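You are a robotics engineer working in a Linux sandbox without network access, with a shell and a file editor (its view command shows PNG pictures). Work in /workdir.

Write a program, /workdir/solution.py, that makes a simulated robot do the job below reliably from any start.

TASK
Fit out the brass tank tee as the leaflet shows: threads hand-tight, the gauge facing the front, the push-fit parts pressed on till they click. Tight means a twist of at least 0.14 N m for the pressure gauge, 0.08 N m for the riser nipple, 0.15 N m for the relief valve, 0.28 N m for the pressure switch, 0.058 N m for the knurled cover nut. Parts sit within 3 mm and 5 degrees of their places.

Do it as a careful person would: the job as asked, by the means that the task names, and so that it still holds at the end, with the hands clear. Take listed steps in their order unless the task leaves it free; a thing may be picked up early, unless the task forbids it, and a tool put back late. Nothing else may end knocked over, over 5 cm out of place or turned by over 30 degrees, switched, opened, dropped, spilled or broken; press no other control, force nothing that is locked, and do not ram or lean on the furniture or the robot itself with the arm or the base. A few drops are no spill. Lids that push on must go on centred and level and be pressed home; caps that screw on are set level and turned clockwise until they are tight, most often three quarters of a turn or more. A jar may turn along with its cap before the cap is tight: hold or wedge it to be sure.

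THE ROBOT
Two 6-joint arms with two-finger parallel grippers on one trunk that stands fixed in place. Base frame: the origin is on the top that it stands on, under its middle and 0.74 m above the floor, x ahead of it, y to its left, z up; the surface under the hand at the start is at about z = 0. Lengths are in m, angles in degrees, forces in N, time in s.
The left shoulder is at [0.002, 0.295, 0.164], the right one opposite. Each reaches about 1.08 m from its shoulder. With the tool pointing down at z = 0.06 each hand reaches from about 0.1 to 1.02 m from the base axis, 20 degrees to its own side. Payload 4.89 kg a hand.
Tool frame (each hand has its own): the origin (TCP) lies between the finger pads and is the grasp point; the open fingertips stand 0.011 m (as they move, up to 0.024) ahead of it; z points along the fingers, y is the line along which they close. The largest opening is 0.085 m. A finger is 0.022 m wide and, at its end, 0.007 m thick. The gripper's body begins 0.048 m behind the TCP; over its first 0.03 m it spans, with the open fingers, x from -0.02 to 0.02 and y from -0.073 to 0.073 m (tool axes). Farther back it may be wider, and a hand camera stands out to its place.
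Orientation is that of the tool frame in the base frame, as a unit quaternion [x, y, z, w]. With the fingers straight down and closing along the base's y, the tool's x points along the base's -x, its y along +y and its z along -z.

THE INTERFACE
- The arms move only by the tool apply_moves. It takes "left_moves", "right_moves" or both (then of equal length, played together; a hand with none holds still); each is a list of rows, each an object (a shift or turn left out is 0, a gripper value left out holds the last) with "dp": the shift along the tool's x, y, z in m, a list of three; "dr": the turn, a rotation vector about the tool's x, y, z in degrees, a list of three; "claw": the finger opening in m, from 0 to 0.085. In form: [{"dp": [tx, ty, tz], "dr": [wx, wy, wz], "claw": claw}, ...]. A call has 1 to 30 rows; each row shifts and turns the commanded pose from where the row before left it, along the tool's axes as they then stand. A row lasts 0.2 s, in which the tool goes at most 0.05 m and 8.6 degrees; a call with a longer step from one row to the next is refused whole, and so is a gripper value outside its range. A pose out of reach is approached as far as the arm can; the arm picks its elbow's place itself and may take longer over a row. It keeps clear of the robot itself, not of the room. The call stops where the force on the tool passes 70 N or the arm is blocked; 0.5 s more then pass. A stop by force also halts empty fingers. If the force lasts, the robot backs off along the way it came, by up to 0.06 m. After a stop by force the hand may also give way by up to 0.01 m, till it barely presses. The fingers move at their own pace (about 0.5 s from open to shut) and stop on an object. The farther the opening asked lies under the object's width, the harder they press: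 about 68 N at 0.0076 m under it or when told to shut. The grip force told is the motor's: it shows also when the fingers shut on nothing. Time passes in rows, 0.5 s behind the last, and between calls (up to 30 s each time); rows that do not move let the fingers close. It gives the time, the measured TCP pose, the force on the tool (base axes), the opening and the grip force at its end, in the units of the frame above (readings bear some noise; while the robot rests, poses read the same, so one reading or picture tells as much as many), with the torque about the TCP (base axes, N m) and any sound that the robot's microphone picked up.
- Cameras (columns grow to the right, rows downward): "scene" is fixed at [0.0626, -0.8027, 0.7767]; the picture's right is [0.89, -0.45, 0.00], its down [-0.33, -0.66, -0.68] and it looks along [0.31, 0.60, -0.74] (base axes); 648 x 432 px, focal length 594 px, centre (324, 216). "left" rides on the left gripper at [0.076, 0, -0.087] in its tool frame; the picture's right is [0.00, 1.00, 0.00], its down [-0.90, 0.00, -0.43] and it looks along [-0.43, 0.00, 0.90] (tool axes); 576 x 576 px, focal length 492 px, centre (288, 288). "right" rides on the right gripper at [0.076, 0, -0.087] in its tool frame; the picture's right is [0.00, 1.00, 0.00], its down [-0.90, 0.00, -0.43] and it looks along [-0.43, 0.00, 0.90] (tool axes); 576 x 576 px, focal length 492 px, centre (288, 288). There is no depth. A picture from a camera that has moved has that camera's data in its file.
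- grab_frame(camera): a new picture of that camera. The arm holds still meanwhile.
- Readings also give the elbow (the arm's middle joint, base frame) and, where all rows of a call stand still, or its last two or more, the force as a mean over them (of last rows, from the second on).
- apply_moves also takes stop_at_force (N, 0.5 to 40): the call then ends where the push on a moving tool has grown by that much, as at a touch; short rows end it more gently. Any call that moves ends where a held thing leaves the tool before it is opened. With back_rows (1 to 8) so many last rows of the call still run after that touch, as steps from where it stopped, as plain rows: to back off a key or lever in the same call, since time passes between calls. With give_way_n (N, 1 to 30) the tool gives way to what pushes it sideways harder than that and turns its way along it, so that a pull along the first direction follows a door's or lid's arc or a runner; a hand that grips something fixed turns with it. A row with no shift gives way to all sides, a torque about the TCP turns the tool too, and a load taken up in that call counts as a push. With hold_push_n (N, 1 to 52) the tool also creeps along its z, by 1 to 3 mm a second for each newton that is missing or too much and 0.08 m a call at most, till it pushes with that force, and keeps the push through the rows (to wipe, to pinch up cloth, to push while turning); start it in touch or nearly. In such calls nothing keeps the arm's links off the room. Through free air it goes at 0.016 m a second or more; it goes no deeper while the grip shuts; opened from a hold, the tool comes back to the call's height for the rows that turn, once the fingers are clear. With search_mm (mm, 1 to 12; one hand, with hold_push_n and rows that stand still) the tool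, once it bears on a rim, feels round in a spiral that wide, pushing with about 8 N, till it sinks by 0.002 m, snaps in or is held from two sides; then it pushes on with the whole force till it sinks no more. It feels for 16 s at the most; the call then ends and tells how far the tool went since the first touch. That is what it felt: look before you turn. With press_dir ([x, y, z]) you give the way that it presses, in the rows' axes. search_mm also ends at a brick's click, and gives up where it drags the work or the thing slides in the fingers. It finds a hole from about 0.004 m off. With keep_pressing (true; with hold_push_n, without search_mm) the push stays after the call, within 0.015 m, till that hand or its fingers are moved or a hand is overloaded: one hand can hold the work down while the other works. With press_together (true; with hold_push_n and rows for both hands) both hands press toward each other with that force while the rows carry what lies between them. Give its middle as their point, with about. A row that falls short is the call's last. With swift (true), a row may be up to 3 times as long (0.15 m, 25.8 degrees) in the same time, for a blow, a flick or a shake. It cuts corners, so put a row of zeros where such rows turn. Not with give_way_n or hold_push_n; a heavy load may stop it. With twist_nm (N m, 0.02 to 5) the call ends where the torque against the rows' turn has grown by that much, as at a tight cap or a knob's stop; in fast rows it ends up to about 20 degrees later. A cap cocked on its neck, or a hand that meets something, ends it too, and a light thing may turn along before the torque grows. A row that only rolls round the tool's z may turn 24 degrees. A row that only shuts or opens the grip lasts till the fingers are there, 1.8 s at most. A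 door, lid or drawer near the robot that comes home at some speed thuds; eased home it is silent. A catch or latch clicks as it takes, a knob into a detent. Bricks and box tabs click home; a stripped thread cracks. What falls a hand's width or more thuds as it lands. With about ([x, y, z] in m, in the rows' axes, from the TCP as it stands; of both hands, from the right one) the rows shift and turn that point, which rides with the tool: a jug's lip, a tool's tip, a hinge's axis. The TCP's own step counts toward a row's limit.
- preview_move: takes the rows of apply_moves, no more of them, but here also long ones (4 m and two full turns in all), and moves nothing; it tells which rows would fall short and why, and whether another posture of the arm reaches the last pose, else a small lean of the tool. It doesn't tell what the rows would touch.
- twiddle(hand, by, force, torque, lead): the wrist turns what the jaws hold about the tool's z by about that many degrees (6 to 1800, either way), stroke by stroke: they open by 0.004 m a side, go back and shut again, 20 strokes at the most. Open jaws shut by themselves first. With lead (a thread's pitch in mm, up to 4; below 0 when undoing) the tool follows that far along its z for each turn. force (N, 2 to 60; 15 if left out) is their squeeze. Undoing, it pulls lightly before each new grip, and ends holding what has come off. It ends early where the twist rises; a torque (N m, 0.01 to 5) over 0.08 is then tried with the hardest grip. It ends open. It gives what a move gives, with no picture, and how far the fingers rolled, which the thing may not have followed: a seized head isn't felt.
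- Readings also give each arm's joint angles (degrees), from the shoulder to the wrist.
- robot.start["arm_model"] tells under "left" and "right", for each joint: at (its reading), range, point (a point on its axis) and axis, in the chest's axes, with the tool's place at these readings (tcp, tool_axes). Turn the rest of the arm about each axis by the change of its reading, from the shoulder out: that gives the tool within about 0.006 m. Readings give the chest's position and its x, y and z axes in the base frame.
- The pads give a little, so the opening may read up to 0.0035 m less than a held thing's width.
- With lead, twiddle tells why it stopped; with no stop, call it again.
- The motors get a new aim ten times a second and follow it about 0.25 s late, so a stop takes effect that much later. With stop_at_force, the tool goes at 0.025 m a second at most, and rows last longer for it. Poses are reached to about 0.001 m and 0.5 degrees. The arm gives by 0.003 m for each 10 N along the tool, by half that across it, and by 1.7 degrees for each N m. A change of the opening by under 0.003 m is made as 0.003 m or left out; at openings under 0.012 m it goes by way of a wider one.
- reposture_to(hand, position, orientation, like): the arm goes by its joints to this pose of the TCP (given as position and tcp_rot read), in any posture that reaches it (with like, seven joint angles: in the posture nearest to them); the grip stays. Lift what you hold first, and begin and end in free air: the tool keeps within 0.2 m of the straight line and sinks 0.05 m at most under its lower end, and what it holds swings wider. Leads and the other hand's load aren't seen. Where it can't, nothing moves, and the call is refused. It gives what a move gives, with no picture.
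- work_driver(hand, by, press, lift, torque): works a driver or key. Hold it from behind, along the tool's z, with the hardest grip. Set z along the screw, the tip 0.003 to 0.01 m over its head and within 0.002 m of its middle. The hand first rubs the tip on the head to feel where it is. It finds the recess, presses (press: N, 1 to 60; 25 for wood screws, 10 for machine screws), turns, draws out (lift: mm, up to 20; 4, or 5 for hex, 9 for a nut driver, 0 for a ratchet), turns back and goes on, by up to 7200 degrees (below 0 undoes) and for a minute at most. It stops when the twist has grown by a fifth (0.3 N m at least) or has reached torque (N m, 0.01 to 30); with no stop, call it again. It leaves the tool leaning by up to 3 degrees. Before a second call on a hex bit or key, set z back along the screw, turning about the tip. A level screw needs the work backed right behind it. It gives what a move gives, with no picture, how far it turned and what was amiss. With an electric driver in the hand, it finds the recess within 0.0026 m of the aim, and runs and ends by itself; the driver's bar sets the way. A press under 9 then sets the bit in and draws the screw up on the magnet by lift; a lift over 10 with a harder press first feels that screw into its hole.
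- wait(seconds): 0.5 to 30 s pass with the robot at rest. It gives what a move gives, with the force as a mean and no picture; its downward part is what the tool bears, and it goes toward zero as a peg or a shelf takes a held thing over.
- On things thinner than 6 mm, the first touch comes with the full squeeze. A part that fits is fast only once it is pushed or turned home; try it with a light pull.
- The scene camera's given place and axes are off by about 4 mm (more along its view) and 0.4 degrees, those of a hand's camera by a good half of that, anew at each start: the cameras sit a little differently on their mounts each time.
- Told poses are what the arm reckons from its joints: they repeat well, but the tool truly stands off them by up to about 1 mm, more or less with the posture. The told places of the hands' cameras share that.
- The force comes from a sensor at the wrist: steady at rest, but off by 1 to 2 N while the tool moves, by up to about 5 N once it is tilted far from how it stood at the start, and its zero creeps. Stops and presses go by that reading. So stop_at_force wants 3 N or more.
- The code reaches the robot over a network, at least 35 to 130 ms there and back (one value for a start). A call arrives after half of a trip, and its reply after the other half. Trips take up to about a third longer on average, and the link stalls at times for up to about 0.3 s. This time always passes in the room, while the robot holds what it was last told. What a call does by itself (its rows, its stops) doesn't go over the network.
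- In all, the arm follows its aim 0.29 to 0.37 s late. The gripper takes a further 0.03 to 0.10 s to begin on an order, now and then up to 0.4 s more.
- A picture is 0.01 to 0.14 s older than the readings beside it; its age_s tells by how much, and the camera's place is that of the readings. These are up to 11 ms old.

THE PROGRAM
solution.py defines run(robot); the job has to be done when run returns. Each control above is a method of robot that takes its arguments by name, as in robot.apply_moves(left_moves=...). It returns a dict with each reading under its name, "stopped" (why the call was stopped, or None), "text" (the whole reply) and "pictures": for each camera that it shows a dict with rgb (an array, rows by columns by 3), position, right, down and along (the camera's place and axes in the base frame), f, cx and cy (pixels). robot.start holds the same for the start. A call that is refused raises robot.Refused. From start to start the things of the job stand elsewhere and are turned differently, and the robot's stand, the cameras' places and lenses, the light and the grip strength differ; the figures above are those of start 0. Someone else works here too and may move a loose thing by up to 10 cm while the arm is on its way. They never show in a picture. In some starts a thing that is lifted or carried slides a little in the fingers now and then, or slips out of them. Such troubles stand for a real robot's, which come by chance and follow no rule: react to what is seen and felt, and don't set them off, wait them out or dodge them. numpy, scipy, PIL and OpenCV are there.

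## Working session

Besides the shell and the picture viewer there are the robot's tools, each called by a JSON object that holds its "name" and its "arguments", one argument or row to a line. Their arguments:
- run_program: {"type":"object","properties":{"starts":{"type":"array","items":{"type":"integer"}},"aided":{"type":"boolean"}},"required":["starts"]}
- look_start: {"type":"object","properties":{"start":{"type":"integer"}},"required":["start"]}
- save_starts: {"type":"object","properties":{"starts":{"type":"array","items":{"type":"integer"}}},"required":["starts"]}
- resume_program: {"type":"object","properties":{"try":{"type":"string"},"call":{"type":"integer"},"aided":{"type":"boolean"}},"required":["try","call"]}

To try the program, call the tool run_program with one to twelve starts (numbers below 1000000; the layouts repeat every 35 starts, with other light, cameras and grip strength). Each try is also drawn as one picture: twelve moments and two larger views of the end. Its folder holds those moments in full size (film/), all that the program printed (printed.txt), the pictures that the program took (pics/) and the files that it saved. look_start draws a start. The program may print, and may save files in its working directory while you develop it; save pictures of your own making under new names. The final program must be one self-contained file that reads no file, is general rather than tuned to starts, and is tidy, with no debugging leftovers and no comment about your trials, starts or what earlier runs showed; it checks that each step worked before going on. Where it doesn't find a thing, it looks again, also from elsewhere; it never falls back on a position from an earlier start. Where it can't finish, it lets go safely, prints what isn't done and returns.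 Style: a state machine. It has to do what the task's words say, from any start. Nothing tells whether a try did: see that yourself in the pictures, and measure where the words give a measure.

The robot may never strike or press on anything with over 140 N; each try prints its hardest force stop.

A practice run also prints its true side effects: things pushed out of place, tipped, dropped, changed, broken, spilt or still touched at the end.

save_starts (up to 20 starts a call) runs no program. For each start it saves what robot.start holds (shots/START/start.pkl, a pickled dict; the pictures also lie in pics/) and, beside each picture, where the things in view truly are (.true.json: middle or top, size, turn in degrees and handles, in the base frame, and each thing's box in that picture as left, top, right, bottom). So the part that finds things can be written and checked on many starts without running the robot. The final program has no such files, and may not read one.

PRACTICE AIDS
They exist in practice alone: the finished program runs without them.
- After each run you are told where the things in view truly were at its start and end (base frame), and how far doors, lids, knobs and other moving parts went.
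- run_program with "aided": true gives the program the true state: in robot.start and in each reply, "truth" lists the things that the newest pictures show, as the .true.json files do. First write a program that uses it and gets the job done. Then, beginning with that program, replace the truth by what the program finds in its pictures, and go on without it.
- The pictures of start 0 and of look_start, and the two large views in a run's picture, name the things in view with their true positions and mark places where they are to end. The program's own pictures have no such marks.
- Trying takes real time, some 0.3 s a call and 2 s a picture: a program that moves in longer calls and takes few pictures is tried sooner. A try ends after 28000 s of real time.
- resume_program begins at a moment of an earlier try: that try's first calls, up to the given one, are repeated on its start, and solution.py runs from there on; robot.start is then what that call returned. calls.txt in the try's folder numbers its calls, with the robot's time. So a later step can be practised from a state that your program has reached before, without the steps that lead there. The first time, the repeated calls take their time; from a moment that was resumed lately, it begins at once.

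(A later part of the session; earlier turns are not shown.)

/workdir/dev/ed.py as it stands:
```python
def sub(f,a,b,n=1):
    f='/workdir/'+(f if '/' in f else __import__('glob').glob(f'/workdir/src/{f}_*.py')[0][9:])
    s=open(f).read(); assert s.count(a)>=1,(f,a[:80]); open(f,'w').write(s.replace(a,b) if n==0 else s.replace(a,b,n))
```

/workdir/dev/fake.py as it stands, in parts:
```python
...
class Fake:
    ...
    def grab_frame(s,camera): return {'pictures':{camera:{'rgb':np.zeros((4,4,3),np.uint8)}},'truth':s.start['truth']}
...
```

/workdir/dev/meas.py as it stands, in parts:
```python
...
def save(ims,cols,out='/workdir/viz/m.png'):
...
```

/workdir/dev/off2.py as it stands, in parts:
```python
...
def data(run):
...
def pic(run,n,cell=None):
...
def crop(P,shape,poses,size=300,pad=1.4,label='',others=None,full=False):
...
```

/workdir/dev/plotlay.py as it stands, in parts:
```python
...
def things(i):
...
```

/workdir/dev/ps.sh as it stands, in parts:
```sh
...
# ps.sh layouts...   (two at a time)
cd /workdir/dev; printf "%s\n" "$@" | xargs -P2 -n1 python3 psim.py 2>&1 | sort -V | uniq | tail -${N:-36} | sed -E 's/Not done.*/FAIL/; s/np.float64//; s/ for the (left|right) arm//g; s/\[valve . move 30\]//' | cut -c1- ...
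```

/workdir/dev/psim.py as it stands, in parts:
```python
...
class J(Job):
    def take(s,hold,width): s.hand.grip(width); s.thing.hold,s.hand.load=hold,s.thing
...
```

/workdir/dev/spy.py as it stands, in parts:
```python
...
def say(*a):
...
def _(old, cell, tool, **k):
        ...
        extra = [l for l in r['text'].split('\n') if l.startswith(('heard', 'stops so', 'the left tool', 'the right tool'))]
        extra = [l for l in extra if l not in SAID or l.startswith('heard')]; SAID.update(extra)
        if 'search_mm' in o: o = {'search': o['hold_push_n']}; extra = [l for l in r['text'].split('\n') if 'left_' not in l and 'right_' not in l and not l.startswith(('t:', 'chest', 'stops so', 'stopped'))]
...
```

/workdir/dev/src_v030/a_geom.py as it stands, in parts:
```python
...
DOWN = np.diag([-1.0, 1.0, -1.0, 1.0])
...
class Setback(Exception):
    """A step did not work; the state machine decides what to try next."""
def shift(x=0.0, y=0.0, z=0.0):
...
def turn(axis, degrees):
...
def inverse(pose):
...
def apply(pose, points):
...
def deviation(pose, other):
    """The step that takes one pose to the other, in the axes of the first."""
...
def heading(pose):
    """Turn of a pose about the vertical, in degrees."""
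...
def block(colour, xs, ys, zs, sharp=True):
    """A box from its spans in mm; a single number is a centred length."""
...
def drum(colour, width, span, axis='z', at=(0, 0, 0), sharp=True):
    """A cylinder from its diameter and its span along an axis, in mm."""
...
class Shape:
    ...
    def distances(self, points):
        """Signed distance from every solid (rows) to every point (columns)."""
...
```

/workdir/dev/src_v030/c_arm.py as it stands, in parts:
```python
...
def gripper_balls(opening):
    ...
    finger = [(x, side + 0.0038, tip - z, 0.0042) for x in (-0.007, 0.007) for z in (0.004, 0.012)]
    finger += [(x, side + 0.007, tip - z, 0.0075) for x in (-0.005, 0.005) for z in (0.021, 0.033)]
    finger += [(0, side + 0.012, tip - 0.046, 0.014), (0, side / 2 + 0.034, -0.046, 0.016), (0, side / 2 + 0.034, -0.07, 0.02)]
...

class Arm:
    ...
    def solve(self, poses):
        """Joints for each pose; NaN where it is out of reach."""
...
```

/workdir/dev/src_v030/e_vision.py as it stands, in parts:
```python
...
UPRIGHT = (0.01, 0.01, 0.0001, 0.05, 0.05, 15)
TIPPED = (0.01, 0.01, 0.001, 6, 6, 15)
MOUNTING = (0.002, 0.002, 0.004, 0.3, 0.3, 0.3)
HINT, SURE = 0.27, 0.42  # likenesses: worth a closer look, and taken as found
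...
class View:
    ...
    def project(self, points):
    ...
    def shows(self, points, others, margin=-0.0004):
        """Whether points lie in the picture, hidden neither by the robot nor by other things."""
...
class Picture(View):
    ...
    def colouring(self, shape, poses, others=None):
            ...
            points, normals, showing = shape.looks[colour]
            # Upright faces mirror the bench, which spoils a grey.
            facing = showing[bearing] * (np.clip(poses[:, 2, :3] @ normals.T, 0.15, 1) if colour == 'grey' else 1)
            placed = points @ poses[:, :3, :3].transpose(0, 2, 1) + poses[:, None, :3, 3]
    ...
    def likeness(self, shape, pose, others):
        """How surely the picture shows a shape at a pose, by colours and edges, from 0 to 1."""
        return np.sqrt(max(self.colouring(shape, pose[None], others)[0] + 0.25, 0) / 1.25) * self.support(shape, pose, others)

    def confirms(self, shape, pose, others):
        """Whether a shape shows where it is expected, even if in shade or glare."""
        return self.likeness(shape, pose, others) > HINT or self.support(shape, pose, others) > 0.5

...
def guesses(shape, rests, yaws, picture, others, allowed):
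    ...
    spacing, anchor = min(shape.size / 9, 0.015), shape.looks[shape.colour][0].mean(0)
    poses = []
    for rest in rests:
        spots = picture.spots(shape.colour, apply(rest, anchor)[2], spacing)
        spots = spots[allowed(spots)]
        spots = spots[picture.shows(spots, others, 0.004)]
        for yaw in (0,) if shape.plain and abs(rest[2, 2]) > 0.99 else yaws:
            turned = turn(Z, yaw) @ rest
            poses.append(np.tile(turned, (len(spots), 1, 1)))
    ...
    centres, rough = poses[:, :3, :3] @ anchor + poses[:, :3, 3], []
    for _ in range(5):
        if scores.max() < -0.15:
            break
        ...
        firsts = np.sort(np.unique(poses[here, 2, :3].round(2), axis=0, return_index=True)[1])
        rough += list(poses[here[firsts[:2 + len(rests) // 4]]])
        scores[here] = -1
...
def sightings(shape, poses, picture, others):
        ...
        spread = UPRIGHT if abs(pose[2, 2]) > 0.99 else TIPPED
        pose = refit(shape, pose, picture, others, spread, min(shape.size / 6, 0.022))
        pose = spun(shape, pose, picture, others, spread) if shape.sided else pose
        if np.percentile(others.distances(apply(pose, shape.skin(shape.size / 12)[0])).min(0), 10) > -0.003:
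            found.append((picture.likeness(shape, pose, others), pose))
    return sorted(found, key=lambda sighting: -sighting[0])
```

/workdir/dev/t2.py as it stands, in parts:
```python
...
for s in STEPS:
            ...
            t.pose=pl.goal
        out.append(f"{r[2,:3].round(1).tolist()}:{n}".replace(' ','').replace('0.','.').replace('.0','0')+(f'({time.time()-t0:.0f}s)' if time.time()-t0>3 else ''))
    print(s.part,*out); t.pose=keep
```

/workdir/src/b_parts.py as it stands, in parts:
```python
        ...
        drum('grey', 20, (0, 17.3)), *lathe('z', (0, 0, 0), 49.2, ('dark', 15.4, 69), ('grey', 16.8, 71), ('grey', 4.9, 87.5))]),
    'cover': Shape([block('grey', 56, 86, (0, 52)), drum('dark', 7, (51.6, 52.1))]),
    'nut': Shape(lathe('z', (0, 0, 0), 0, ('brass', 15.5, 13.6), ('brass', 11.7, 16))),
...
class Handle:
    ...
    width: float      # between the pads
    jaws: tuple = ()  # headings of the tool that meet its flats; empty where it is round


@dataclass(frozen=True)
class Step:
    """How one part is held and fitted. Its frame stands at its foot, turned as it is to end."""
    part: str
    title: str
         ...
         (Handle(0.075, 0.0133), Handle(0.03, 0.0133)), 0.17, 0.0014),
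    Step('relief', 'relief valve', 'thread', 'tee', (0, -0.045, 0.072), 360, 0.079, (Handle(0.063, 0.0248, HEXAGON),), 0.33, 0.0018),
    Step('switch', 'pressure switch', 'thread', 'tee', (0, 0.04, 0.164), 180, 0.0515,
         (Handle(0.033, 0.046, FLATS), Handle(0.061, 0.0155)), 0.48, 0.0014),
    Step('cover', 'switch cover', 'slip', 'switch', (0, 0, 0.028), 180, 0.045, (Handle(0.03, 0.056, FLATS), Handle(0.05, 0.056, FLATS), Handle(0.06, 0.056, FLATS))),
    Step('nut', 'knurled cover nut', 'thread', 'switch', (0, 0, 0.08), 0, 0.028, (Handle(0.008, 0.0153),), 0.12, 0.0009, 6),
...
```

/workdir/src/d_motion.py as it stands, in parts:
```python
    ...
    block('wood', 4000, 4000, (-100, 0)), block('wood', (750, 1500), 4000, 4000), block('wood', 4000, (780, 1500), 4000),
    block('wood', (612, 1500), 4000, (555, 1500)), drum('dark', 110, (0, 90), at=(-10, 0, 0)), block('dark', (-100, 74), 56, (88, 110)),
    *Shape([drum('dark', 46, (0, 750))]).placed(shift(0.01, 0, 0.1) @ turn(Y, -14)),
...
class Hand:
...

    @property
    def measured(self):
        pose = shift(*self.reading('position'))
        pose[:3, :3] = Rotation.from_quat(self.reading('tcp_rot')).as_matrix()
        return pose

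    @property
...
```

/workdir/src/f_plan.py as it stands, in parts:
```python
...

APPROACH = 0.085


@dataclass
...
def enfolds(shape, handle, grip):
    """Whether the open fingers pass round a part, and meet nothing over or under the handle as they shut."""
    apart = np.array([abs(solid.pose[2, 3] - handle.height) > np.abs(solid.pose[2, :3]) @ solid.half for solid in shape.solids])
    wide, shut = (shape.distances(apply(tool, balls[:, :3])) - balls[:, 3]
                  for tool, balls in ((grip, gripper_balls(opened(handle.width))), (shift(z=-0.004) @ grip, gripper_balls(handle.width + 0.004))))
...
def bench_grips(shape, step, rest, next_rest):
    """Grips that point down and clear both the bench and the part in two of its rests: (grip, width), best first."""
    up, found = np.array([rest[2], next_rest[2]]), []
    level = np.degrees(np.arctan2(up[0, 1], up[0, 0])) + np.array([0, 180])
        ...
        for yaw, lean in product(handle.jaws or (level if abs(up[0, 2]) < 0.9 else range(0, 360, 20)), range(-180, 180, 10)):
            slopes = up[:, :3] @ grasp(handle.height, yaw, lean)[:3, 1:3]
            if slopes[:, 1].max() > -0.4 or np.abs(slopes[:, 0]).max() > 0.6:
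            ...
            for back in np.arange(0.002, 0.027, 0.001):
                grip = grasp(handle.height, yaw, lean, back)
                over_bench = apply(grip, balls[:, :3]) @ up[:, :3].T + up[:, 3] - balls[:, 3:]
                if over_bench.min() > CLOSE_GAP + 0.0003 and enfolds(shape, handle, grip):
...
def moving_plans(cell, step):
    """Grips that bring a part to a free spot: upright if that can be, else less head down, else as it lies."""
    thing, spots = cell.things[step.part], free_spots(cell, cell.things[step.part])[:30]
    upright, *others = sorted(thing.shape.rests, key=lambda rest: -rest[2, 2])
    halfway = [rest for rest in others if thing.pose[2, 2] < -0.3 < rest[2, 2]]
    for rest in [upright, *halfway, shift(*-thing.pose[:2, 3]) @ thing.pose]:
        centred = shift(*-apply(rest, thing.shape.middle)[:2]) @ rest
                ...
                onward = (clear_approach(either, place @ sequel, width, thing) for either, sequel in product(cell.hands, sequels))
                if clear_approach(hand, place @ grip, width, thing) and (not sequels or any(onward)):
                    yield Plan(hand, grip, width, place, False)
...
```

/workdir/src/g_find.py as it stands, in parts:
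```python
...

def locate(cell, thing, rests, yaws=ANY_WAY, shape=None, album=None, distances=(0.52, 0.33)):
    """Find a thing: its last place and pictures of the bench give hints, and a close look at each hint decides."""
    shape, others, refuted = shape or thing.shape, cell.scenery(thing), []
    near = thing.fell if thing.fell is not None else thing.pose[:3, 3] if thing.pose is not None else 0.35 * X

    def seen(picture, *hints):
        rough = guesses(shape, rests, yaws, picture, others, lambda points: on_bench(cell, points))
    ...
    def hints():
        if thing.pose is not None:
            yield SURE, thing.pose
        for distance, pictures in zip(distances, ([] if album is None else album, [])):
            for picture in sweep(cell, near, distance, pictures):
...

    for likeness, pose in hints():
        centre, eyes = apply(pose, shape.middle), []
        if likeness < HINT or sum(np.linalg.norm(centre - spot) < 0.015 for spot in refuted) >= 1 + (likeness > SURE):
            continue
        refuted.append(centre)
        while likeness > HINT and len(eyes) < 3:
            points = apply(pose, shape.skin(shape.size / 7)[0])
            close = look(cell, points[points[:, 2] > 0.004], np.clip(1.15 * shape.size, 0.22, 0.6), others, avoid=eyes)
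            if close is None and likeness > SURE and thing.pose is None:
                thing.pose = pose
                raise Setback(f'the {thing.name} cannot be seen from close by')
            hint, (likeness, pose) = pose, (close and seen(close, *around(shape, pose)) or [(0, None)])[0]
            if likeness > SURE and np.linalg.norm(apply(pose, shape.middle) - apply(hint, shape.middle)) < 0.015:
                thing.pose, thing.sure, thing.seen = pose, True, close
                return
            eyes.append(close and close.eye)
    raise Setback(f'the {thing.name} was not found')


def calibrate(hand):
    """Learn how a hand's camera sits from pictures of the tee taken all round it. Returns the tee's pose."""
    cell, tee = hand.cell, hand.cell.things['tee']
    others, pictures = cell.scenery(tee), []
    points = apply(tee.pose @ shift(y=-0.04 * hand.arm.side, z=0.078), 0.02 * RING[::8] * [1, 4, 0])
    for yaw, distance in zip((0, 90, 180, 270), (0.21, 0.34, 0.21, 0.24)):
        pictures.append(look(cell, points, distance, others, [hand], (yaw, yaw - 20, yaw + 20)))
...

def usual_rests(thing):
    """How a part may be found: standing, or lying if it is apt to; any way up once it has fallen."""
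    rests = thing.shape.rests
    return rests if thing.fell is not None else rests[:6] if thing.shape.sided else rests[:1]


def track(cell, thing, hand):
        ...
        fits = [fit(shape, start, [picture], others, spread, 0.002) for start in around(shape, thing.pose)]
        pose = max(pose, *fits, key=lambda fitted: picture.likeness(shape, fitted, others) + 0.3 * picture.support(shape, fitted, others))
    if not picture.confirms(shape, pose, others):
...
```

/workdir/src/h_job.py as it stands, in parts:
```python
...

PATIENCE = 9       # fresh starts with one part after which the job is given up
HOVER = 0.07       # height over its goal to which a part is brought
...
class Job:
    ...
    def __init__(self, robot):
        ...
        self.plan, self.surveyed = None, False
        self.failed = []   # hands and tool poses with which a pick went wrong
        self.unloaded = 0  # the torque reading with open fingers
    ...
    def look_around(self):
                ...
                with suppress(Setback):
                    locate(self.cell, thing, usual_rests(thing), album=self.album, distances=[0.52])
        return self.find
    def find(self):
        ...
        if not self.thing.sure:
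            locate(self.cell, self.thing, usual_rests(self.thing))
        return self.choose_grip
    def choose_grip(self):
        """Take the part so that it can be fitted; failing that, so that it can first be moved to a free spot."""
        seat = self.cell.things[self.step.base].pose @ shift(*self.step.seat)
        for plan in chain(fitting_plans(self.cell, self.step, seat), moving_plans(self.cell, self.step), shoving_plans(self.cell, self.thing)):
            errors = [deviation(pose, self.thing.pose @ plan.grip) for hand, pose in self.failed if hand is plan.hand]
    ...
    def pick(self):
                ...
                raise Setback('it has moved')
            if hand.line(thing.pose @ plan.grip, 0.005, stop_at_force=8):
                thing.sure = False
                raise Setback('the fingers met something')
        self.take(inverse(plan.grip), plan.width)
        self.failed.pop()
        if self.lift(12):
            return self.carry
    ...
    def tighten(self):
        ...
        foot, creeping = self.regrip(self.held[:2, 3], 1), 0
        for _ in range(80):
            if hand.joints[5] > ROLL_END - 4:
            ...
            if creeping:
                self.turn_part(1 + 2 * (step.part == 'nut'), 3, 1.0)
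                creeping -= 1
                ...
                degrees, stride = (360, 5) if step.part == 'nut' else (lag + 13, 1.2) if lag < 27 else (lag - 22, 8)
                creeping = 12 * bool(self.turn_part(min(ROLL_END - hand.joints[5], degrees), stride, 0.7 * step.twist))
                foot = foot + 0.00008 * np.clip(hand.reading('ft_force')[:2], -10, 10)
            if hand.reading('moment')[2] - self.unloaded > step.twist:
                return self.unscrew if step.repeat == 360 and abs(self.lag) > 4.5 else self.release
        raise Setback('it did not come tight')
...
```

View /workdir/runs/035_start40/film.png

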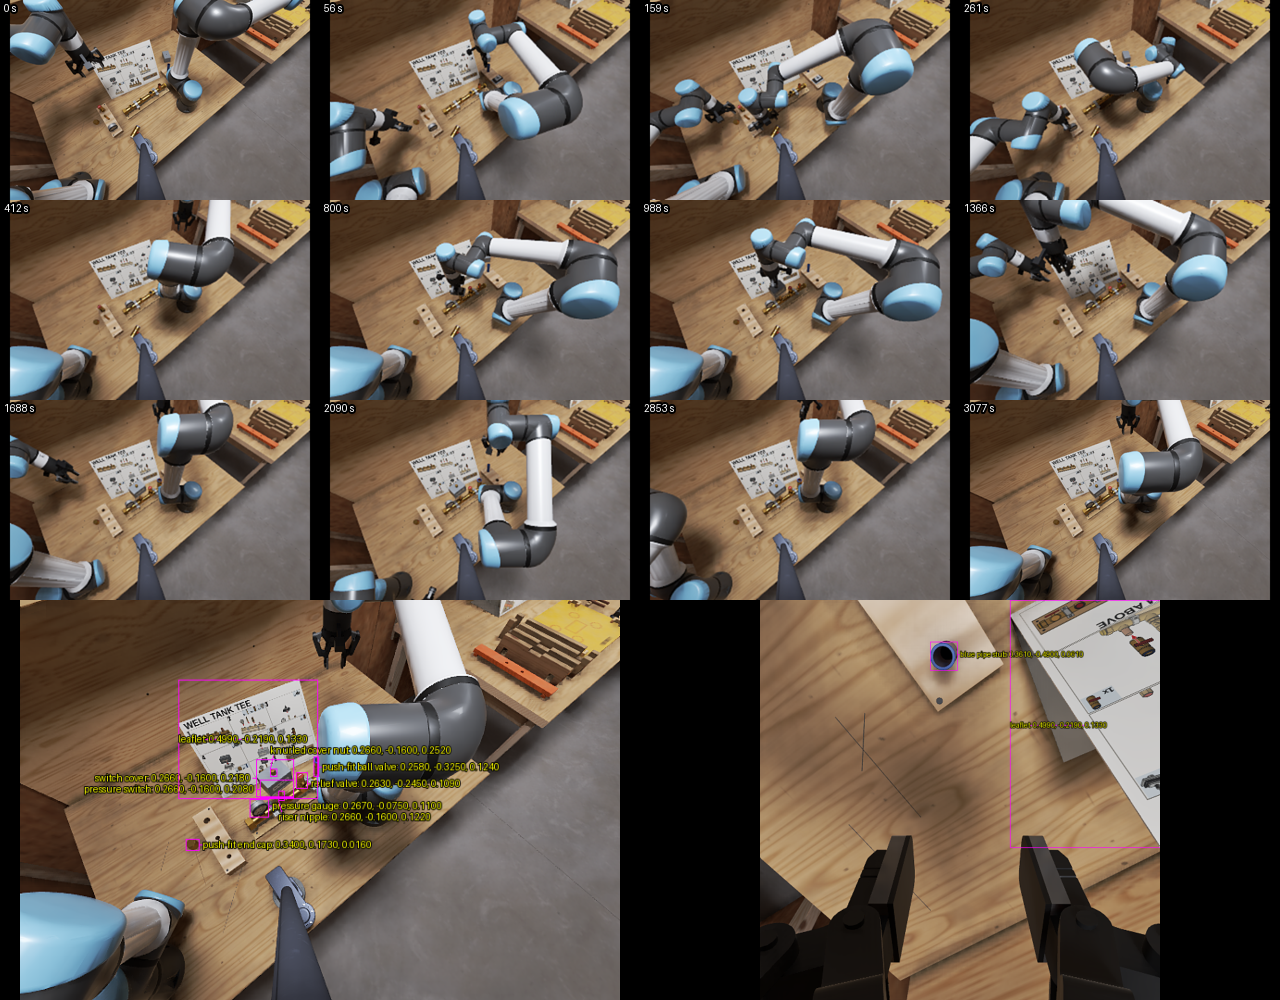

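```bash
cd /workdir/dev; python3 - <<'E'
from off2 import *
d=data('035_start40'); C=[l.split() for l in open('../runs/035_start40/calls.txt') if l[0].isdigit()]
last=2567.3
for i in range(261,280):
    p=d['pics'][i]; r=p['reply']; cs=[c for c in C if last<float(c[1])<r['t']+.1 and c[3]=='apply_moves']; last=r['t']+.1
    print(i,p['hand'][0],cs and cs[0][0],np.diff([0]+[float(c[1]) for c in cs])[1:].round(1),'L',np.round(r['left_position'],2),r['left_joint angles'][0],'R',np.round(r['right_position'],2),r['right_joint angles'][0],r['right_joint angles'][6])
E
```

```text
261 r 1060 [5.3 2.8 2.5 1.2 4.3] L [0.42 0.51 0.36] -35.1 R [ 0.47 -0.49  0.36] -31.5 -152.0
262 l 1067 [] L [0.46 0.27 0.36] -4.2 R [ 0.47 -0.49  0.36] -31.5 -151.9
263 r 1069 [] L [0.46 0.27 0.36] -4.2 R [ 0.54 -0.68  0.42] -37.6 -159.7
264 r 1071 [2.8] L [0.46 0.27 0.36] -4.2 R [ 0.25 -0.49  0.3 ] -31.1 121.2
265 r 1074 [2.8] L [0.46 0.27 0.36] -4.2 R [ 0.51 -0.41  0.36] -19.6 -140.1
266 r 1077 [] L [0.46 0.27 0.36] -4.2 R [ 0.48 -0.45  0.36] -26.7 -147.1
267 r 1079 [] L [0.46 0.27 0.36] -4.3 R [ 0.52 -0.42  0.36] -20.4 -140.8
268 r 1081 [2.2 6.6 1.3 2.9 1.6] L [0.46 0.27 0.36] -4.2 R [-0.22 -0.3   0.36] 136.8 137.4
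269 r 1088 [3.6 3.3] L [0.46 0.27 0.36] -4.2 R [ 0.31 -0.    0.36] 48.5 108.7
270 l 1092 [4.4] L [0.15 0.18 0.41] 40.9 R [ 0.42 -0.51  0.36] -35.1 0.2
271 r 1095 [] L [0.15 0.18 0.41] 40.9 R [ 0.52 -0.35  0.36] -12.4 -132.6
272 r 1097 [] L [0.15 0.18 0.41] 40.9 R [ 0.38 -0.27  0.41] 9.7 -80.1
273 r 1099 [] L [0.15 0.18 0.41] 40.9 R [ 0.53 -0.33  0.36] -9.1 -129.5
274 r 1101 [] L [0.15 0.18 0.41] 40.9 R [ 0.33 -0.05  0.41] 30.7 90.8
275 r 1103 [2.8] L [0.15 0.18 0.41] 40.9 R [ 0.38 -0.02  0.41] 31.0 91.1
276 l 1106 [] L [0.3  0.4  0.36] -34.7 R [ 0.38 -0.02  0.41] 31.0 91.2
277 r 1108 [2.6 5.9 1.9] L [0.3  0.4  0.36] -34.7 R [ 0.58 -0.52  0.23] -30.9 -153.0
278 l 1113 [] L [0.47 0.11 0.36] 17.6 R [ 0.58 -0.52  0.23] -30.9 -153.0
279 l 1115 [] L [0.51 0.12 0.36] 15.2 R [ 0.58 -0.52  0.23] -30.9 -153.0
```

```bash
cd /workdir; cat > solution.py <<'E'
def run(robot):
    s=robot.start
    print(s['text'][:1500])
    for c in ('scene','left','right'): robot.grab_frame(camera=c)
E
```

```text
(no output)
```

{"name": "resume_program", "arguments": {
  "try": "035_start40",
  "call": 1108
}}

```text
start 40: the program ran to its end; ended at 2694 s after 3 calls; force stops 0; side effects: none; picture: runs/036_start40/film.png
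truly, at the start (base frame, m): switch cover middle [0.504, -0.587, 0.026], turned 156.0 degrees; pressure gauge middle [0.216, 0.09, 0.067], turned -90.0 degrees; relief valve middle [0.373, 0.09, 0.067], turned -90.0 degrees; riser nipple middle [0.296, 0.09, 0.057], turned -90.0 degrees; push-fit ball valve middle [0.111, -0.007, 0.019], turned -155.0 degrees; blue pipe stub middle [0.361, -0.49, 0.061], turned -90.0 degrees; push-fit end cap middle [0.34, 0.173, 0.016], turned 136.0 degrees; leaflet middle [0.499, -0.219, 0.133], turned -99.0 degrees
truly, at the end (base frame, m): switch cover middle [0.266, -0.16, 0.218], turned -85.0 degrees; pressure gauge middle [0.267, -0.075, 0.11], turned -90.0 degrees; relief valve middle [0.263, -0.245, 0.109], turned -90.0 degrees; riser nipple middle [0.266, -0.16, 0.122], turned -136.0 degrees; pressure switch middle [0.266, -0.16, 0.208], turned -84.0 degrees; knurled cover nut middle [0.266, -0.16, 0.252], turned -88.0 degrees; push-fit ball valve middle [0.258, -0.325, 0.124], turned -90.0 degrees; blue pipe stub middle [0.361, -0.49, 0.061], turned -90.0 degrees; push-fit end cap middle [0.34, 0.173, 0.016], turned 136.0 degrees; leaflet middle [0.499, -0.219, 0.133], turned -99.0 degrees
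t: 2693.5
left_position: [0.3023, 0.3964, 0.3631]
left_tcp_rot: [0.001, 0.996, 0.003, 0.089]
left_ft_force: [-0.7, 0.2, -0.2]
left_moment: [-0.01, -0.07, -0.03]
left_grip_width: 0.0521
left_grasp_force: 0.0
left_joint angles: [-34.7, -48.0, 0.0, 117.4, 78.0, 84.5, -34.4]
left_elbow: [-0.1959, 0.2338, 0.448]
right_position: [0.4751, -0.0294, 0.4459]
right_tcp_rot: [0.406, 0.897, 0.156, -0.069]
right_ft_force: [1.3, 0.3, 1.6]
right_moment: [-0.1, 0.22, 0.06]
right_grip_width: 0.0397
right_grasp_force: 0.1
right_joint angles: [21.7, 2.0, 0.0, 77.4, 87.1, 71.7, 71.6]
right_elbow: [0.0711, -0.408, 0.5891]
right joints allow a turn about the tool's z of: [100.0, -240.0]
chest position: [0.0, -0.0001, 0.164]
chest axes: [[1.0, 0.0, 0.0], [0.0, 1.0, 0.0], [0.0, 0.0, 1.0]]
head pan, tilt: [-37.6, 64.3]
stops so far: 1
```

{"name": "resume_program", "arguments": {
  "try": "035_start40",
  "call": 1089
}}

```text
start 40: the program ran to its end; ended at 2645 s after 3 calls; force stops 0; side effects: none; picture: runs/037_start40/film.png
truly, at the start (base frame, m): switch cover middle [0.504, -0.587, 0.026], turned 156.0 degrees; pressure gauge middle [0.216, 0.09, 0.067], turned -90.0 degrees; relief valve middle [0.373, 0.09, 0.067], turned -90.0 degrees; riser nipple middle [0.296, 0.09, 0.057], turned -90.0 degrees; push-fit ball valve middle [0.111, -0.007, 0.019], turned -155.0 degrees; blue pipe stub middle [0.361, -0.49, 0.061], turned -90.0 degrees; push-fit end cap middle [0.34, 0.173, 0.016], turned 136.0 degrees; leaflet middle [0.499, -0.219, 0.133], turned -99.0 degrees
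truly, at the end (base frame, m): switch cover middle [0.266, -0.16, 0.218], turned -85.0 degrees; pressure gauge middle [0.267, -0.075, 0.11], turned -90.0 degrees; relief valve middle [0.263, -0.245, 0.109], turned -90.0 degrees; riser nipple middle [0.266, -0.16, 0.122], turned -136.0 degrees; pressure switch middle [0.266, -0.16, 0.208], turned -84.0 degrees; knurled cover nut middle [0.266, -0.16, 0.252], turned -88.0 degrees; push-fit ball valve middle [0.258, -0.325, 0.124], turned -90.0 degrees; blue pipe stub middle [0.361, -0.49, 0.061], turned -90.0 degrees; push-fit end cap middle [0.34, 0.173, 0.016], turned 136.0 degrees
t: 2644.7
left_position: [0.4636, 0.2749, 0.362]
left_tcp_rot: [0.703, 0.706, -0.06, 0.059]
left_ft_force: [-1.0, 1.0, 0.0]
left_moment: [-0.11, -0.11, 0.0]
left_grip_width: 0.0521
left_grasp_force: 0.0
left_joint angles: [-4.2, -13.1, 0.0, 99.6, 85.7, 80.4, -94.0]
left_elbow: [-0.0359, 0.4058, 0.578]
right_position: [0.1594, -0.221, 0.6153]
right_tcp_rot: [0.479, 0.863, -0.002, 0.159]
right_ft_force: [-1.2, -0.1, 1.1]
right_moment: [0.04, -0.11, 0.04]
right_grip_width: 0.0397
right_grasp_force: 0.1
right_joint angles: [47.9, -23.7, 0.0, 67.1, 47.4, 107.9, 105.3]
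right_elbow: [-0.0599, -0.542, 0.5531]
right joints allow a turn about the tool's z of: [70.0, -280.0]
chest position: [0.0, -0.0001, 0.164]
chest axes: [[1.0, 0.0, 0.0], [0.0, 1.0, 0.0], [0.0, 0.0, 1.0]]
head pan, tilt: [-37.6, 64.3]
```

```bash
cd /workdir; ls runs/036_start40/pics; cd dev; python3 - <<'E'
from off2 import *
cell,P=pic('035_start40',274); h=cell.hands[1]
for yaw in range(0,360,30):
  for tilt in (10,-10,-25,28,-50,-70):
    T=shift(.5094,.0866,.3693)@turn(Z,yaw)@DOWN@turn(Y,tilt); q=h.arm.solve(T)[0]
    if abs(h.arm.reading(q)[6]-156.4)<8:
        c,r=h.balls(q); print(yaw,tilt,h.arm.reading(q).round(),h.room(q,TRAVEL_GAP).round(3)); print('  forearm end',c[0,29].round(3),'wrist',c[0,[34,38,43]].round(3).tolist())
E
```

```text
1180_scene.json
1180_scene.png
1181_left.json
1181_left.png
1182_right.json
1182_right.png
240 10 [ 36.  18.   0.  68.  96.  86. 156.] [0.058]
  forearm end [ 0.482 -0.111  0.592] wrist [[0.408, -0.007, 0.592], [0.496, 0.056, 0.609], [0.496, 0.064, 0.519]]
240 -10 [ 38.  33.   0.  42.  66.  94. 159.] [0.016]
  forearm end [ 0.532 -0.038  0.624] wrist [[0.453, 0.062, 0.624], [0.538, 0.129, 0.606], [0.523, 0.109, 0.519]]
240 28 [ 32.  10.   0.  87. 122.  77. 155.] [0.065]
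  forearm end [ 0.444 -0.167  0.54 ] wrist [[0.376, -0.06, 0.54], [0.46, -0.007, 0.587], [0.474, 0.025, 0.504]]
```

View /workdir/runs/036_start40/pics/001_scene.png

```text
The path /workdir/runs/036_start40/pics/001_scene.png does not exist. Please provide a valid path.
```

View /workdir/runs/036_start40/pics/1180_scene.png

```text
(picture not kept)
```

```bash
cd /workdir/dev; python3 - <<'E'
from ed import sub
sub('d',"block('wood', (612, 1500), 4000, (555, 1500))","block('wood', (590, 1500), 4000, (545, 1500))")
sub('c',"""    finger += [(x, side + 0.007, tip - z, 0.0075)""","""    finger += [(x, side + 0.006, tip - 0.001, 0.0012) for x in (-0.01, 0.01)]
    finger += [(x, side + 0.007, tip - z, 0.0075)""")
# vision
sub('e',"""            # Upright faces mirror the bench, which spoils a grey.
""","""            # Upright faces mirror the bench, which spoils a cool colour.
""")
sub('e',"if colour == 'grey' else 1)","if colour in ('grey', 'blue') else 1)")
sub('e',"""        \"\"\"How surely the picture shows a shape at a pose, by colours and edges, from 0 to 1.\"\"\"
        return np.sqrt(max(self.colouring(shape, pose[None], others)[0] + 0.25, 0) / 1.25) * self.support(shape, pose, others)
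""","""        \"\"\"How surely the picture shows a shape at a pose, from 0 to 1: by edges and colours, or by very clear edges alone.\"\"\"
        support, colouring = self.support(shape, pose, others), self.colouring(shape, pose[None], others)[0]
        return support * max(np.sqrt(max(colouring + 0.25, 0) / 1.25), 0.55 * support)
""")
sub('e',"self.support(shape, pose, others) > 0.5","self.support(shape, pose, others) > SURE")
sub('e',"""    poses = []
    for rest in rests:
        spots = picture.spots(shape.colour, apply(rest, anchor)[2], spacing)
        spots = spots[allowed(spots)]
        spots = spots[picture.shows(spots, others, 0.004)]
""","""    poses = []
    for rest in rests:
        spots = picture.spots(shape.colour, apply(rest, anchor)[2], spacing)
        ground = spots * [1, 1, 0] + apply(rest, shape.corners)[:, 2].min() * Z
        spots = spots[allowed(spots) & (others.distances(ground).min(0) < 0.002)]
        spots = spots[picture.shows(spots, others, 0.004)]
""")
sub('e',"""    for _ in range(5):
        if scores.max() < -0.15:""","""    for count in (6, 2, 2, 2, 2):
        if scores.max() < -0.15:""")
sub('e',"firsts[:2 + len(rests) // 4]","firsts[:count]")
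sub('e',"""        pose = refit(shape, pose, picture, others, spread, min(shape.size / 6, 0.022))
        pose = spun(shape, pose, picture, others, spread) if shape.sided else pose
        if np.percentile(others.distances(apply(pose, shape.skin(shape.size / 12)[0])).min(0), 10) > -0.003:
            found.append((picture.likeness(shape, pose, others), pose))
    return sorted(found, key=lambda sighting: -sighting[0])
""","""        pose = refit(shape, pose, picture, others, spread, min(shape.size / 6, 0.022))
        found.append(spun(shape, pose, picture, others, spread) if shape.sided else pose)
    return ranked(shape, found, [picture], others)


def agreed(shape, poses, pictures, others):
    \"\"\"Poses, and those that lie also end for end, fitted to pictures from several sides at once.\"\"\"
    middles = [shift(*apply(pose, shape.corners).mean(0)) for pose in poses]
    turned = [middle @ turn(Z, 180) @ inverse(middle) @ pose for middle, pose in zip(middles, poses) if abs(pose[2, 2]) < 0.5]
    return ranked(shape, [fit(shape, pose, pictures, others, FALLEN, 0.006) for pose in (*poses, *turned)], pictures, others)


def ranked(shape, poses, pictures, others):
    \"\"\"(Likeness, pose) for those of the poses that are distinct and not inside another thing, the best first.\"\"\"
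    found, skin = [], shape.skin(shape.size / 12)[0]
    for pose in poses:
        distinct = all(np.abs(apply(pose - other, skin)).max() > 0.001 for _, other in found)
        if distinct and np.percentile(others.distances(apply(pose, skin)).min(0), 10) > -0.003:
            found.append((np.mean([picture.likeness(shape, pose, others) for picture in pictures]), pose))
    return sorted(found, key=lambda sighting: -sighting[0])
""")
sub('e',"MOUNTING = (","FALLEN = (0.01, 0.01, 0.003, 8, 8, 15)\nMOUNTING = (")
sub('g',"""        if thing.pose is not None:
            yield SURE, thing.pose
""","""        yield from ((SURE, pose) for pose in (*likely, thing.pose) if pose is not None)
""")
sub('g',"album=None, distances=(0.52, 0.33)):","album=None, distances=(0.52, 0.33), likely=()):")
sub('g',"""    \"\"\"Find a thing: its last place and pictures of the bench give hints, and a close look at each hint decides.\"\"\"""",
"""    \"\"\"Find a thing: likely places and pictures of the bench give hints, and close looks at each hint decide.\"\"\"""")
s=open('/workdir/src/g_find.py').read()
a=s.index("    for likeness, pose in hints():"); b=s.index("    raise Setback(f'the {thing.name} was not found')")
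s=s[:a]+'''    for likeness, pose in hints():
        centre, pictures, pool = apply(pose, shape.middle), [], []
        if likeness < HINT or sum(np.linalg.norm(centre - spot) < 0.015 for spot in refuted) >= 1 + (likeness > SURE):
            continue
        refuted.append(centre)
        for _ in range(sides + 2):
            points = apply(pose, shape.skin(shape.size / 7)[0])
            close = look(cell, points[points[:, 2] > 0.004], np.clip(1.15 * shape.size, 0.22, 0.6), others, avoid=[p.eye for p in pictures])
            if close is None and likeness > SURE and thing.pose is None:
                thing.pose = pose
                raise Setback(f'the {thing.name} cannot be seen from close by')
            found = seen(close, *around(shape, pose)) if close else []
            if not found or found[0][0] < HINT:
                break
            if np.linalg.norm(apply(found[0][1] - pose, shape.middle)) > max(0.015, shape.size / 4 * (sides > 1)):
                likeness, pose = found[0]
                pictures, pool = [], []
                continue
            pictures.append(close)
            pool += [pose for _, pose in found[:5]]
            likeness, pose = (agreed(shape, pool, pictures[-sides:], others) or found if sides > 1 else found)[0]
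            if likeness > SURE and len(pictures) >= sides:
                thing.pose, thing.sure, thing.seen = pose, True, close
                return
'''+s[b:]
s=s.replace("""else 0.35 * X
""","""else 0.35 * X
    sides = 1 if thing.fell is None else 3
""")
s=s.replace('''def usual_rests(thing):
    """How a part may be found: standing, or lying if it is apt to; any way up once it has fallen."""
    rests = thing.shape.rests
    return rests if thing.fell is not None else rests[:6] if thing.shape.sided else rests[:1]
''','''def usual_rests(cell, thing):
    """How a part may be found: standing, or lying if it is apt to; once it has fallen, any way up and on any flat top."""
    if thing.fell is None:
        return thing.shape.rests[:6 if thing.shape.sided else 1]
    tops = {round(solid.pose[2, 3] + solid.half[2], 4) for solid in cell.scenery(thing).solids[len(ROOM):]
            if solid.sharp and solid.half[:2].min() > 0.025 and solid.pose[2, 2] > 0.99}
    return [shift(z=top) @ rest for top in {0, *tops} for rest in thing.shape.rests]
''')
s=s.replace("""        pose = max(pose, *fits, key=lambda fitted: picture.likeness(shape, fitted, others) + 0.3 * picture.support(shape, fitted, others))""",
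"""        pose = max(pose, *fits, key=lambda fitted: picture.likeness(shape, fitted, others) + 0.5 * picture.support(shape, fitted, others))""")
open('/workdir/src/g_find.py','w').write(s)
sub('h',"usual_rests(thing), album","usual_rests(self.cell, thing), album")
sub('h',"""            locate(self.cell, self.thing, usual_rests(self.thing))""","""            fell_on = self.thing.fell is not None and np.linalg.norm(self.thing.fell[:2] - self.seat[:2, 3]) < 0.03
            locate(self.cell, self.thing, usual_rests(self.cell, self.thing), likely=[shift(z=0.004) @ self.seat] * bool(fell_on))""")
sub('h',"""        seat = self.cell.things[self.step.base].pose @ shift(*self.step.seat)
        for plan in chain(fitting_plans(self.cell, self.step, seat),""","""        for plan in chain(fitting_plans(self.cell, self.step, self.seat),""")
sub('h',"""    @property
    def hand(self):""","""    @property
    def seat(self):
        return self.cell.things[self.step.base].pose @ shift(*self.step.seat)

    @property
    def hand(self):""")
sub('h',"""            if hand.line(thing.pose @ plan.grip, 0.005, stop_at_force=8):
                thing.sure = False
                raise Setback('the fingers met something')
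        self.take(inverse(plan.grip), plan.width)
        self.failed.pop()
""","""            stopped = hand.line(thing.pose @ plan.grip, 0.005, stop_at_force=8)
            short = deviation(hand.pose, thing.pose @ plan.grip)[:3]
            if stopped and np.linalg.norm(short) > 0.007:
                thing.sure = False
                raise Setback(f'the fingers did not get round it: {stopped}')
            if stopped:
                break
        self.take(shift(z=short[2]) @ inverse(plan.grip), plan.width)
""")
sub('h',"self.failed = []   # hands and tool poses with which a pick went wrong","self.tried = []    # hands and tool poses with which the part has been tried")
sub('h',"self.failed","self.tried",0)
sub('h',"self.turn_part(1 + 2 * (step.part == 'nut'), 3, 1.0)","self.turn_part(3 if step.part == 'nut' else 0.6, 3, 1.0)")
sub('h',"creeping = 12 * bool(","creeping = 20 * bool(")
sub('h',"""            if hand.reading('moment')[2] - self.unloaded > step.twist:
                return self.unscrew if step.repeat == 360 and abs(self.lag) > 4.5 else self.release""",
"""            if hand.reading('moment')[2] - self.unloaded > step.twist * (1.35 if step.repeat and self.lag > 2.5 else 1):
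                return self.unscrew if step.repeat == 360 and abs(self.lag) > 4 else self.release""")
sub('h',"for _ in range(80):","for _ in range(120):")
sub('h',"PATIENCE = 9 ","PATIENCE = 14")
# parts
sub('b',"drum('dark', 7, (51.6, 52.1))]),","drum('dark', 7, (51.6, 52.1)), block('shade', 50, 80, (-0.1, 0.4))]),")
sub('b',"""    jaws: tuple = ()  # headings of the tool that meet its flats; empty where it is round
""","""    jaws: tuple = ()  # headings of the tool that meet its flats; empty where it is round
    corner: tuple = ()  # for a grip from foot to top: where it lies in x and y

    def grip(self, yaw, lean, back=0.0):
        frame = shift(*self.corner, self.height) @ turn(Y, 90 * bool(self.corner)) if self.corner else shift(z=self.height)
        return frame @ grasp(0, yaw, lean, back)
""")
sub('b',"""Handle(0.05, 0.056, FLATS), Handle(0.06, 0.056, FLATS))),""","""Handle(0.05, 0.056, FLATS), Handle(0.06, 0.056, FLATS),
          *(Handle(0.026, 0.052, FLATS, corner) for corner in product((-0.018, 0.018), (-0.033, 0.033))))),""")
sub('f',"""    apart = np.array([abs(solid.pose[2, 3] - handle.height) > np.abs(solid.pose[2, :3]) @ solid.half for solid in shape.solids])
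""","""    apart = np.array([abs(solid.pose[2, 3] - handle.height) > np.abs(solid.pose[2, :3]) @ solid.half > 0.0005 for solid in shape.solids])
""")
sub('f',"grasp(handle.height, yaw, lean)[:3, 1:3]","handle.grip(yaw, lean)[:3, 1:3]")
sub('f',"grip = grasp(handle.height, yaw, lean, back)\n                over","grip = handle.grip(yaw, lean, back)\n                over")
sub('f',"""    halfway = [rest for rest in others if thing.pose[2, 2] < -0.3 < rest[2, 2]]
""","""    direct = bench_grips(thing.shape, step, thing.pose, upright)
    halfway = [rest for rest in others if not direct and bench_grips(thing.shape, step, rest, upright)]
""")
sub('f',"upright if that can be, else less head down, else as it lies","upright if that can be, else on the way to upright, else as it lies")
sub('dev/spy.py',"""        extra = [l for l in extra if l not in SAID""","""        if 'out of reach' in r['text'] or 'blocked' in (r['stopped'] or ''): say('    !!', [l for l in r['text'].split('\\n') if 'out of reach' in l or 'blocked' in l], r['left_joint angles'], r['right_joint angles'], r[h+'_grip_width'])
        extra = [l for l in extra if l not in SAID""")
E
python3 t2.py
```

```text
gauge [0,0,10]:0 [10,0,0]:1 [-10,-0,0]:1 [-0,-.9,.4]:1 [-0,.9,.4]:1 [-.5,.7,.4]:1 [-.5,-.7,.4]:1 [-0,-.9,-.4]:1 [-0,.9,-.4]:1 [-0,.6,-.8]:2 [-0,-.6,-.8]:2 [-0,-.1,-10]:2 [-.5,.7,-.5]:2 [-.5,-.7,-.5]:2 [-.5,.3,-.8]:2 [-.5,-.3,-.8]:2
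nipple [0,0,10]:0 [-.4,.9,0]:1 [-0,-0,-10]:4(3s)
relief [0,0,10]:0 [.1,10,-0]:4 [.1,-10,-0]:4 [-.4,.9,-0]:1 [-.4,-.9,-0]:1 [-.8,-.6,-0]:2 [-.8,.6,-0]:2 [-10,.1,-0]:1 [10,0,0]:1 [.9,-.4,-.3]:2 [.9,.4,-.3]:2 [-0,0,-10]:2
switch [0,0,10]:0 [.9,0,-.3]:9 [-.9,0,-.3]:9 [.7,0,.7]:1 [-.7,0,.7]:1 [0,.5,.9]:1 [0,-.5,.9]:1 [0,-.8,-.6]:9 [0,.8,-.6]:9 [-0,0,-10]:9
cover [0,0,10]:0 [-10,-0,0]:2 [10,0,0]:2 [0,0,-10]:2 [0,10,0]:1 [0,-10,0]:1
nut [0,0,10]:0 [-.6,-.8,0]:4 [0,0,-10]:4 [-.3,-.7,-.6]:4
valve [0,0,10]:0 [-.2,-10,0]:1 [-.2,10,0]:1 [-.6,.8,0]:1 [-.6,-.8,0]:1 [-.9,.4,0]:1 [-.9,-.4,0]:1 [.9,0,-.5]:2 [.9,0,.5]:1 [10,0,0]:1 [.6,-.5,-.6]:2 [.6,.5,-.6]:2 [.6,-.5,.6]:1 [.6,.5,.6]:1 [0,0,-10]:2
pipe [0,0,10]:0 [-.4,-.9,0]:1 [-0,0,-10]:2
cap [0,0,10]:0 [-0,0,-10]:2 [-.1,-10,0]:1 [-.8,-.3,-.6]:4
```

```bash
cd /workdir/dev; python3 - <<'E'
from ed import sub
sub('b',"(Handle(0.063, 0.0248, HEXAGON),), 0.33","\n         (Handle(0.063, 0.0248, HEXAGON), Handle(0.063, 0.028, FLATS)), 0.33")
sub('b',"0.079, \n","0.079,\n")
sub('b',"(Handle(0.033, 0.046, FLATS), Handle(0.061, 0.0155))","(Handle(0.033, 0.046, FLATS), Handle(0.04, 0.046, FLATS), Handle(0.04, 0.075, EDGES), Handle(0.061, 0.0155))")
sub('f',"""    up, found = np.array([rest[2], next_rest[2]]), []""","""    up, found = np.array([rest[2], (LAST_BIT @ next_rest)[2]]), []""")
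sub('f',"APPROACH = 0.085\n","APPROACH = 0.085\nLAST_BIT = shift(z=0.003)  # a part that is set down may settle by this much, where the fingertips meet the bench first\n")
sub('f',"if clear_approach(hand, place @ grip, width, thing) and","if clear_approach(hand, LAST_BIT @ place @ grip, width, thing) and")
sub('dev/t2.py',""".replace('0.','.').replace('.0','0')""",""".replace('.0','').replace('0.','.')""")
E
python3 t2.py
```

```text
gauge [0,0,1]:0 [1,0,0]:1 [-1,-0,0]:1 [-0,-.9,.4]:1 [-0,.9,.4]:1 [-.5,.7,.4]:1 [-.5,-.7,.4]:1 [-0,-.9,-.4]:1 [-0,.9,-.4]:1 [-0,.6,-.8]:2 [-0,-.6,-.8]:2 [-0,-.1,-1]:2 [-.5,.7,-.5]:2 [-.5,-.7,-.5]:2 [-.5,.3,-.8]:2 [-.5,-.3,-.8]:2
nipple [0,0,1]:0 [-.4,.9,0]:1 [-0,-0,-1]:2
relief [0,0,1]:0 [.1,1,-0]:1 [.1,-1,-0]:1 [-.4,.9,-0]:1 [-.4,-.9,-0]:1 [-.8,-.6,-0]:2 [-.8,.6,-0]:2 [-1,.1,-0]:1 [1,0,0]:1 [.9,-.4,-.3]:2 [.9,.4,-.3]:2 [-0,0,-1]:2
switch [0,0,1]:0 [.9,0,-.3]:1 [-.9,0,-.3]:1 [.7,0,.7]:1 [-.7,0,.7]:1 [0,.5,.9]:1 [0,-.5,.9]:1 [0,-.8,-.6]:2 [0,.8,-.6]:2 [-0,0,-1]:9
cover [0,0,1]:0 [-1,-0,0]:2 [1,0,0]:2 [0,0,-1]:2 [0,1,0]:1 [0,-1,0]:1
nut [0,0,1]:0 [-.6,-.8,0]:1 [0,0,-1]:4 [-.3,-.7,-.6]:2
valve [0,0,1]:0 [-.2,-1,0]:1 [-.2,1,0]:1 [-.6,.8,0]:1 [-.6,-.8,0]:1 [-.9,.4,0]:1 [-.9,-.4,0]:1 [.9,0,-.5]:2 [.9,0,.5]:1 [1,0,0]:1 [.6,-.5,-.6]:2 [.6,.5,-.6]:2 [.6,-.5,.6]:1 [.6,.5,.6]:1 [0,0,-1]:2
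pipe [0,0,1]:0 [-.4,-.9,0]:1 [-0,0,-1]:2
cap [0,0,1]:0 [-0,0,-1]:2 [-.1,-1,0]:1 [-.8,-.3,-.6]:4
```

```bash
cd /workdir/dev; python3 - <<'E'
from ed import sub
sub('f',"""    level = np.degrees(np.arctan2(up[0, 1], up[0, 0])) + np.array([0, 180])
""","""    x, y, z, _ = up[int(abs(up[0, 2]) > 0.9)]
    level = np.degrees(np.arctan2(y, x)) + np.array([0, 180]) if abs(z) < 0.9 else range(0, 360, 20)
""")
sub('f',"handle.jaws or (level if abs(up[0, 2]) < 0.9 else range(0, 360, 20))","handle.jaws or level")
E
python3 t2.py | grep -E "^(nut|cap|pipe|nipple)"; cat > loc.py <<'E'
from off2 import *
cell,P=pic('030_start48',118); t=cell.things['cover']; O=cell.scenery(t); t.fell=np.zeros(3); rests=usual_rests(cell,t); print(len(rests)); pool=[]; pics=[]
for n in (118,119,121,123):
    _,P=pic('030_start48',n,cell); t0=time.time(); f=sightings(t.shape,guesses(t.shape,rests,ANY_WAY,P,O,lambda p:on_bench(cell,p)),P,O)
    print(n,[(round(l,2),p[2,:3].round(1).tolist()) for l,p in f[:4]],round(time.time()-t0,1))
    if n>118:
        pool+=[p for _,p in f[:5]]; pics.append(P); t0=time.time(); f=agreed(t.shape,pool,pics,O); print('   ',[(round(l,2),p[2,:3].round(1).tolist()) for l,p in f[:4]],round(time.time()-t0,1), f[0][1][:3,3])
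E
python3 loc.py | sed 's/np.float64//g'
```

```text
nipple [0,0,1]:0 [-.4,.9,0]:1 [-0,-0,-1]:3
nut [0,0,1]:0 [-.6,-.8,0]:1 [0,0,-1]:2 [-.3,-.7,-.6]:2
pipe [0,0,1]:0 [-.4,-.9,0]:1 [-0,0,-1]:2
cap [0,0,1]:0 [-0,0,-1]:2 [-.1,-1,0]:1 [-.8,-.3,-.6]:4
24
118 [((0.73), [0.0, -0.0, -1.0]), ((0.69), [0.0, -1.0, -0.1]), ((0.66), [0.0, 1.0, 0.0]), ((0.63), [1.0, -0.0, 0.0])] 2.6
119 [((0.45), [-0.0, 1.0, -0.1]), ((0.42), [0.0, 0.0, 1.0]), ((0.38), [1.0, 0.1, 0.0]), ((0.36), [1.0, -0.0, 0.0])] 1.9
    [((0.4), [-0.0, 1.0, -0.1]), ((0.38), [0.0, -0.0, 1.0]), ((0.23), [0.0, -1.0, 0.2]), ((0.15), [0.0, 1.0, -0.1])] 0.6 [ 0.4163 -0.6558  0.0464]
121 [((0.5), [-1.0, 0.2, -0.1]), ((0.47), [0.2, -1.0, -0.1]), ((0.41), [-1.0, -0.0, -0.1]), ((0.41), [1.0, 0.0, -0.1])] 1.8
    [((0.45), [-0.0, -0.0, -1.0]), ((0.38), [0.0, 0.0, 1.0]), ((0.36), [-1.0, 0.1, -0.1]), ((0.34), [-0.0, 1.0, -0.2])] 2.2 [ 0.4054 -0.6464  0.0491]
123 [((0.51), [0.0, -0.0, 1.0]), ((0.49), [-1.0, -0.0, -0.1]), ((0.49), [1.0, 0.0, -0.1]), ((0.41), [-0.0, -1.0, -0.1])] 1.6
    [((0.37), [-1.0, 0.1, -0.1]), ((0.36), [0.0, 0.0, 1.0]), ((0.31), [0.2, -1.0, -0.1]), ((0.26), [0.0, -1.0, 0.2])] 4.4 [ 0.4313 -0.6381  0.0268]
```

```bash
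cd /workdir/dev; cat > loc2.py <<'E'
from off2 import *
ims=[]
for n in (118,119,121,123):
    cell,P=pic('030_start48',n); t=cell.things['cover']; O=cell.scenery(t)
    best=max((refit(t.shape,shift(.404,-.646,.052)@turn(Z,y)@turn(X,180),P,O,UPRIGHT,.006) for y in (-34,34)),key=lambda p:P.likeness(t.shape,p,O))
    print(n,round(heading(best),1),best[:3,3],'L',P.likeness(t.shape,best,O).round(2),'s',P.support(t.shape,best,O).round(2),'c',P.colouring(t.shape,best[None],O).round(2))
    ims.append(crop(P,t.shape,[best],300)); uv=P.project(apply(best,t.shape.corners)); c=(uv.min(0)+uv.max(0))/2; h=np.ptp(uv,axis=0).max()/2*1.4+6; k=-150/h
    M=np.array([[k,0,150-k*c[0]],[0,k,150-k*c[1]]]); ims.append(cv2.warpAffine((255*np.dstack([P.tints['grey'],P.tints['dark'],P.tints['blue']])).astype(np.uint8),M,(300,300)))
save(ims,4)
E
python3 loc2.py
```

```text
118 -145.6 [ 0.4048 -0.6453  0.052 ] L 0.73 s 0.76 c [0.91]
119 -146.0 [ 0.405  -0.6463  0.052 ] L 0.42 s 0.61 c [0.34]
121 -146.1 [ 0.4049 -0.6462  0.052 ] L 0.41 s 0.51 c [0.56]
123 -145.8 [ 0.4056 -0.6457  0.052 ] L 0.4 s 0.5 c [0.54]
```

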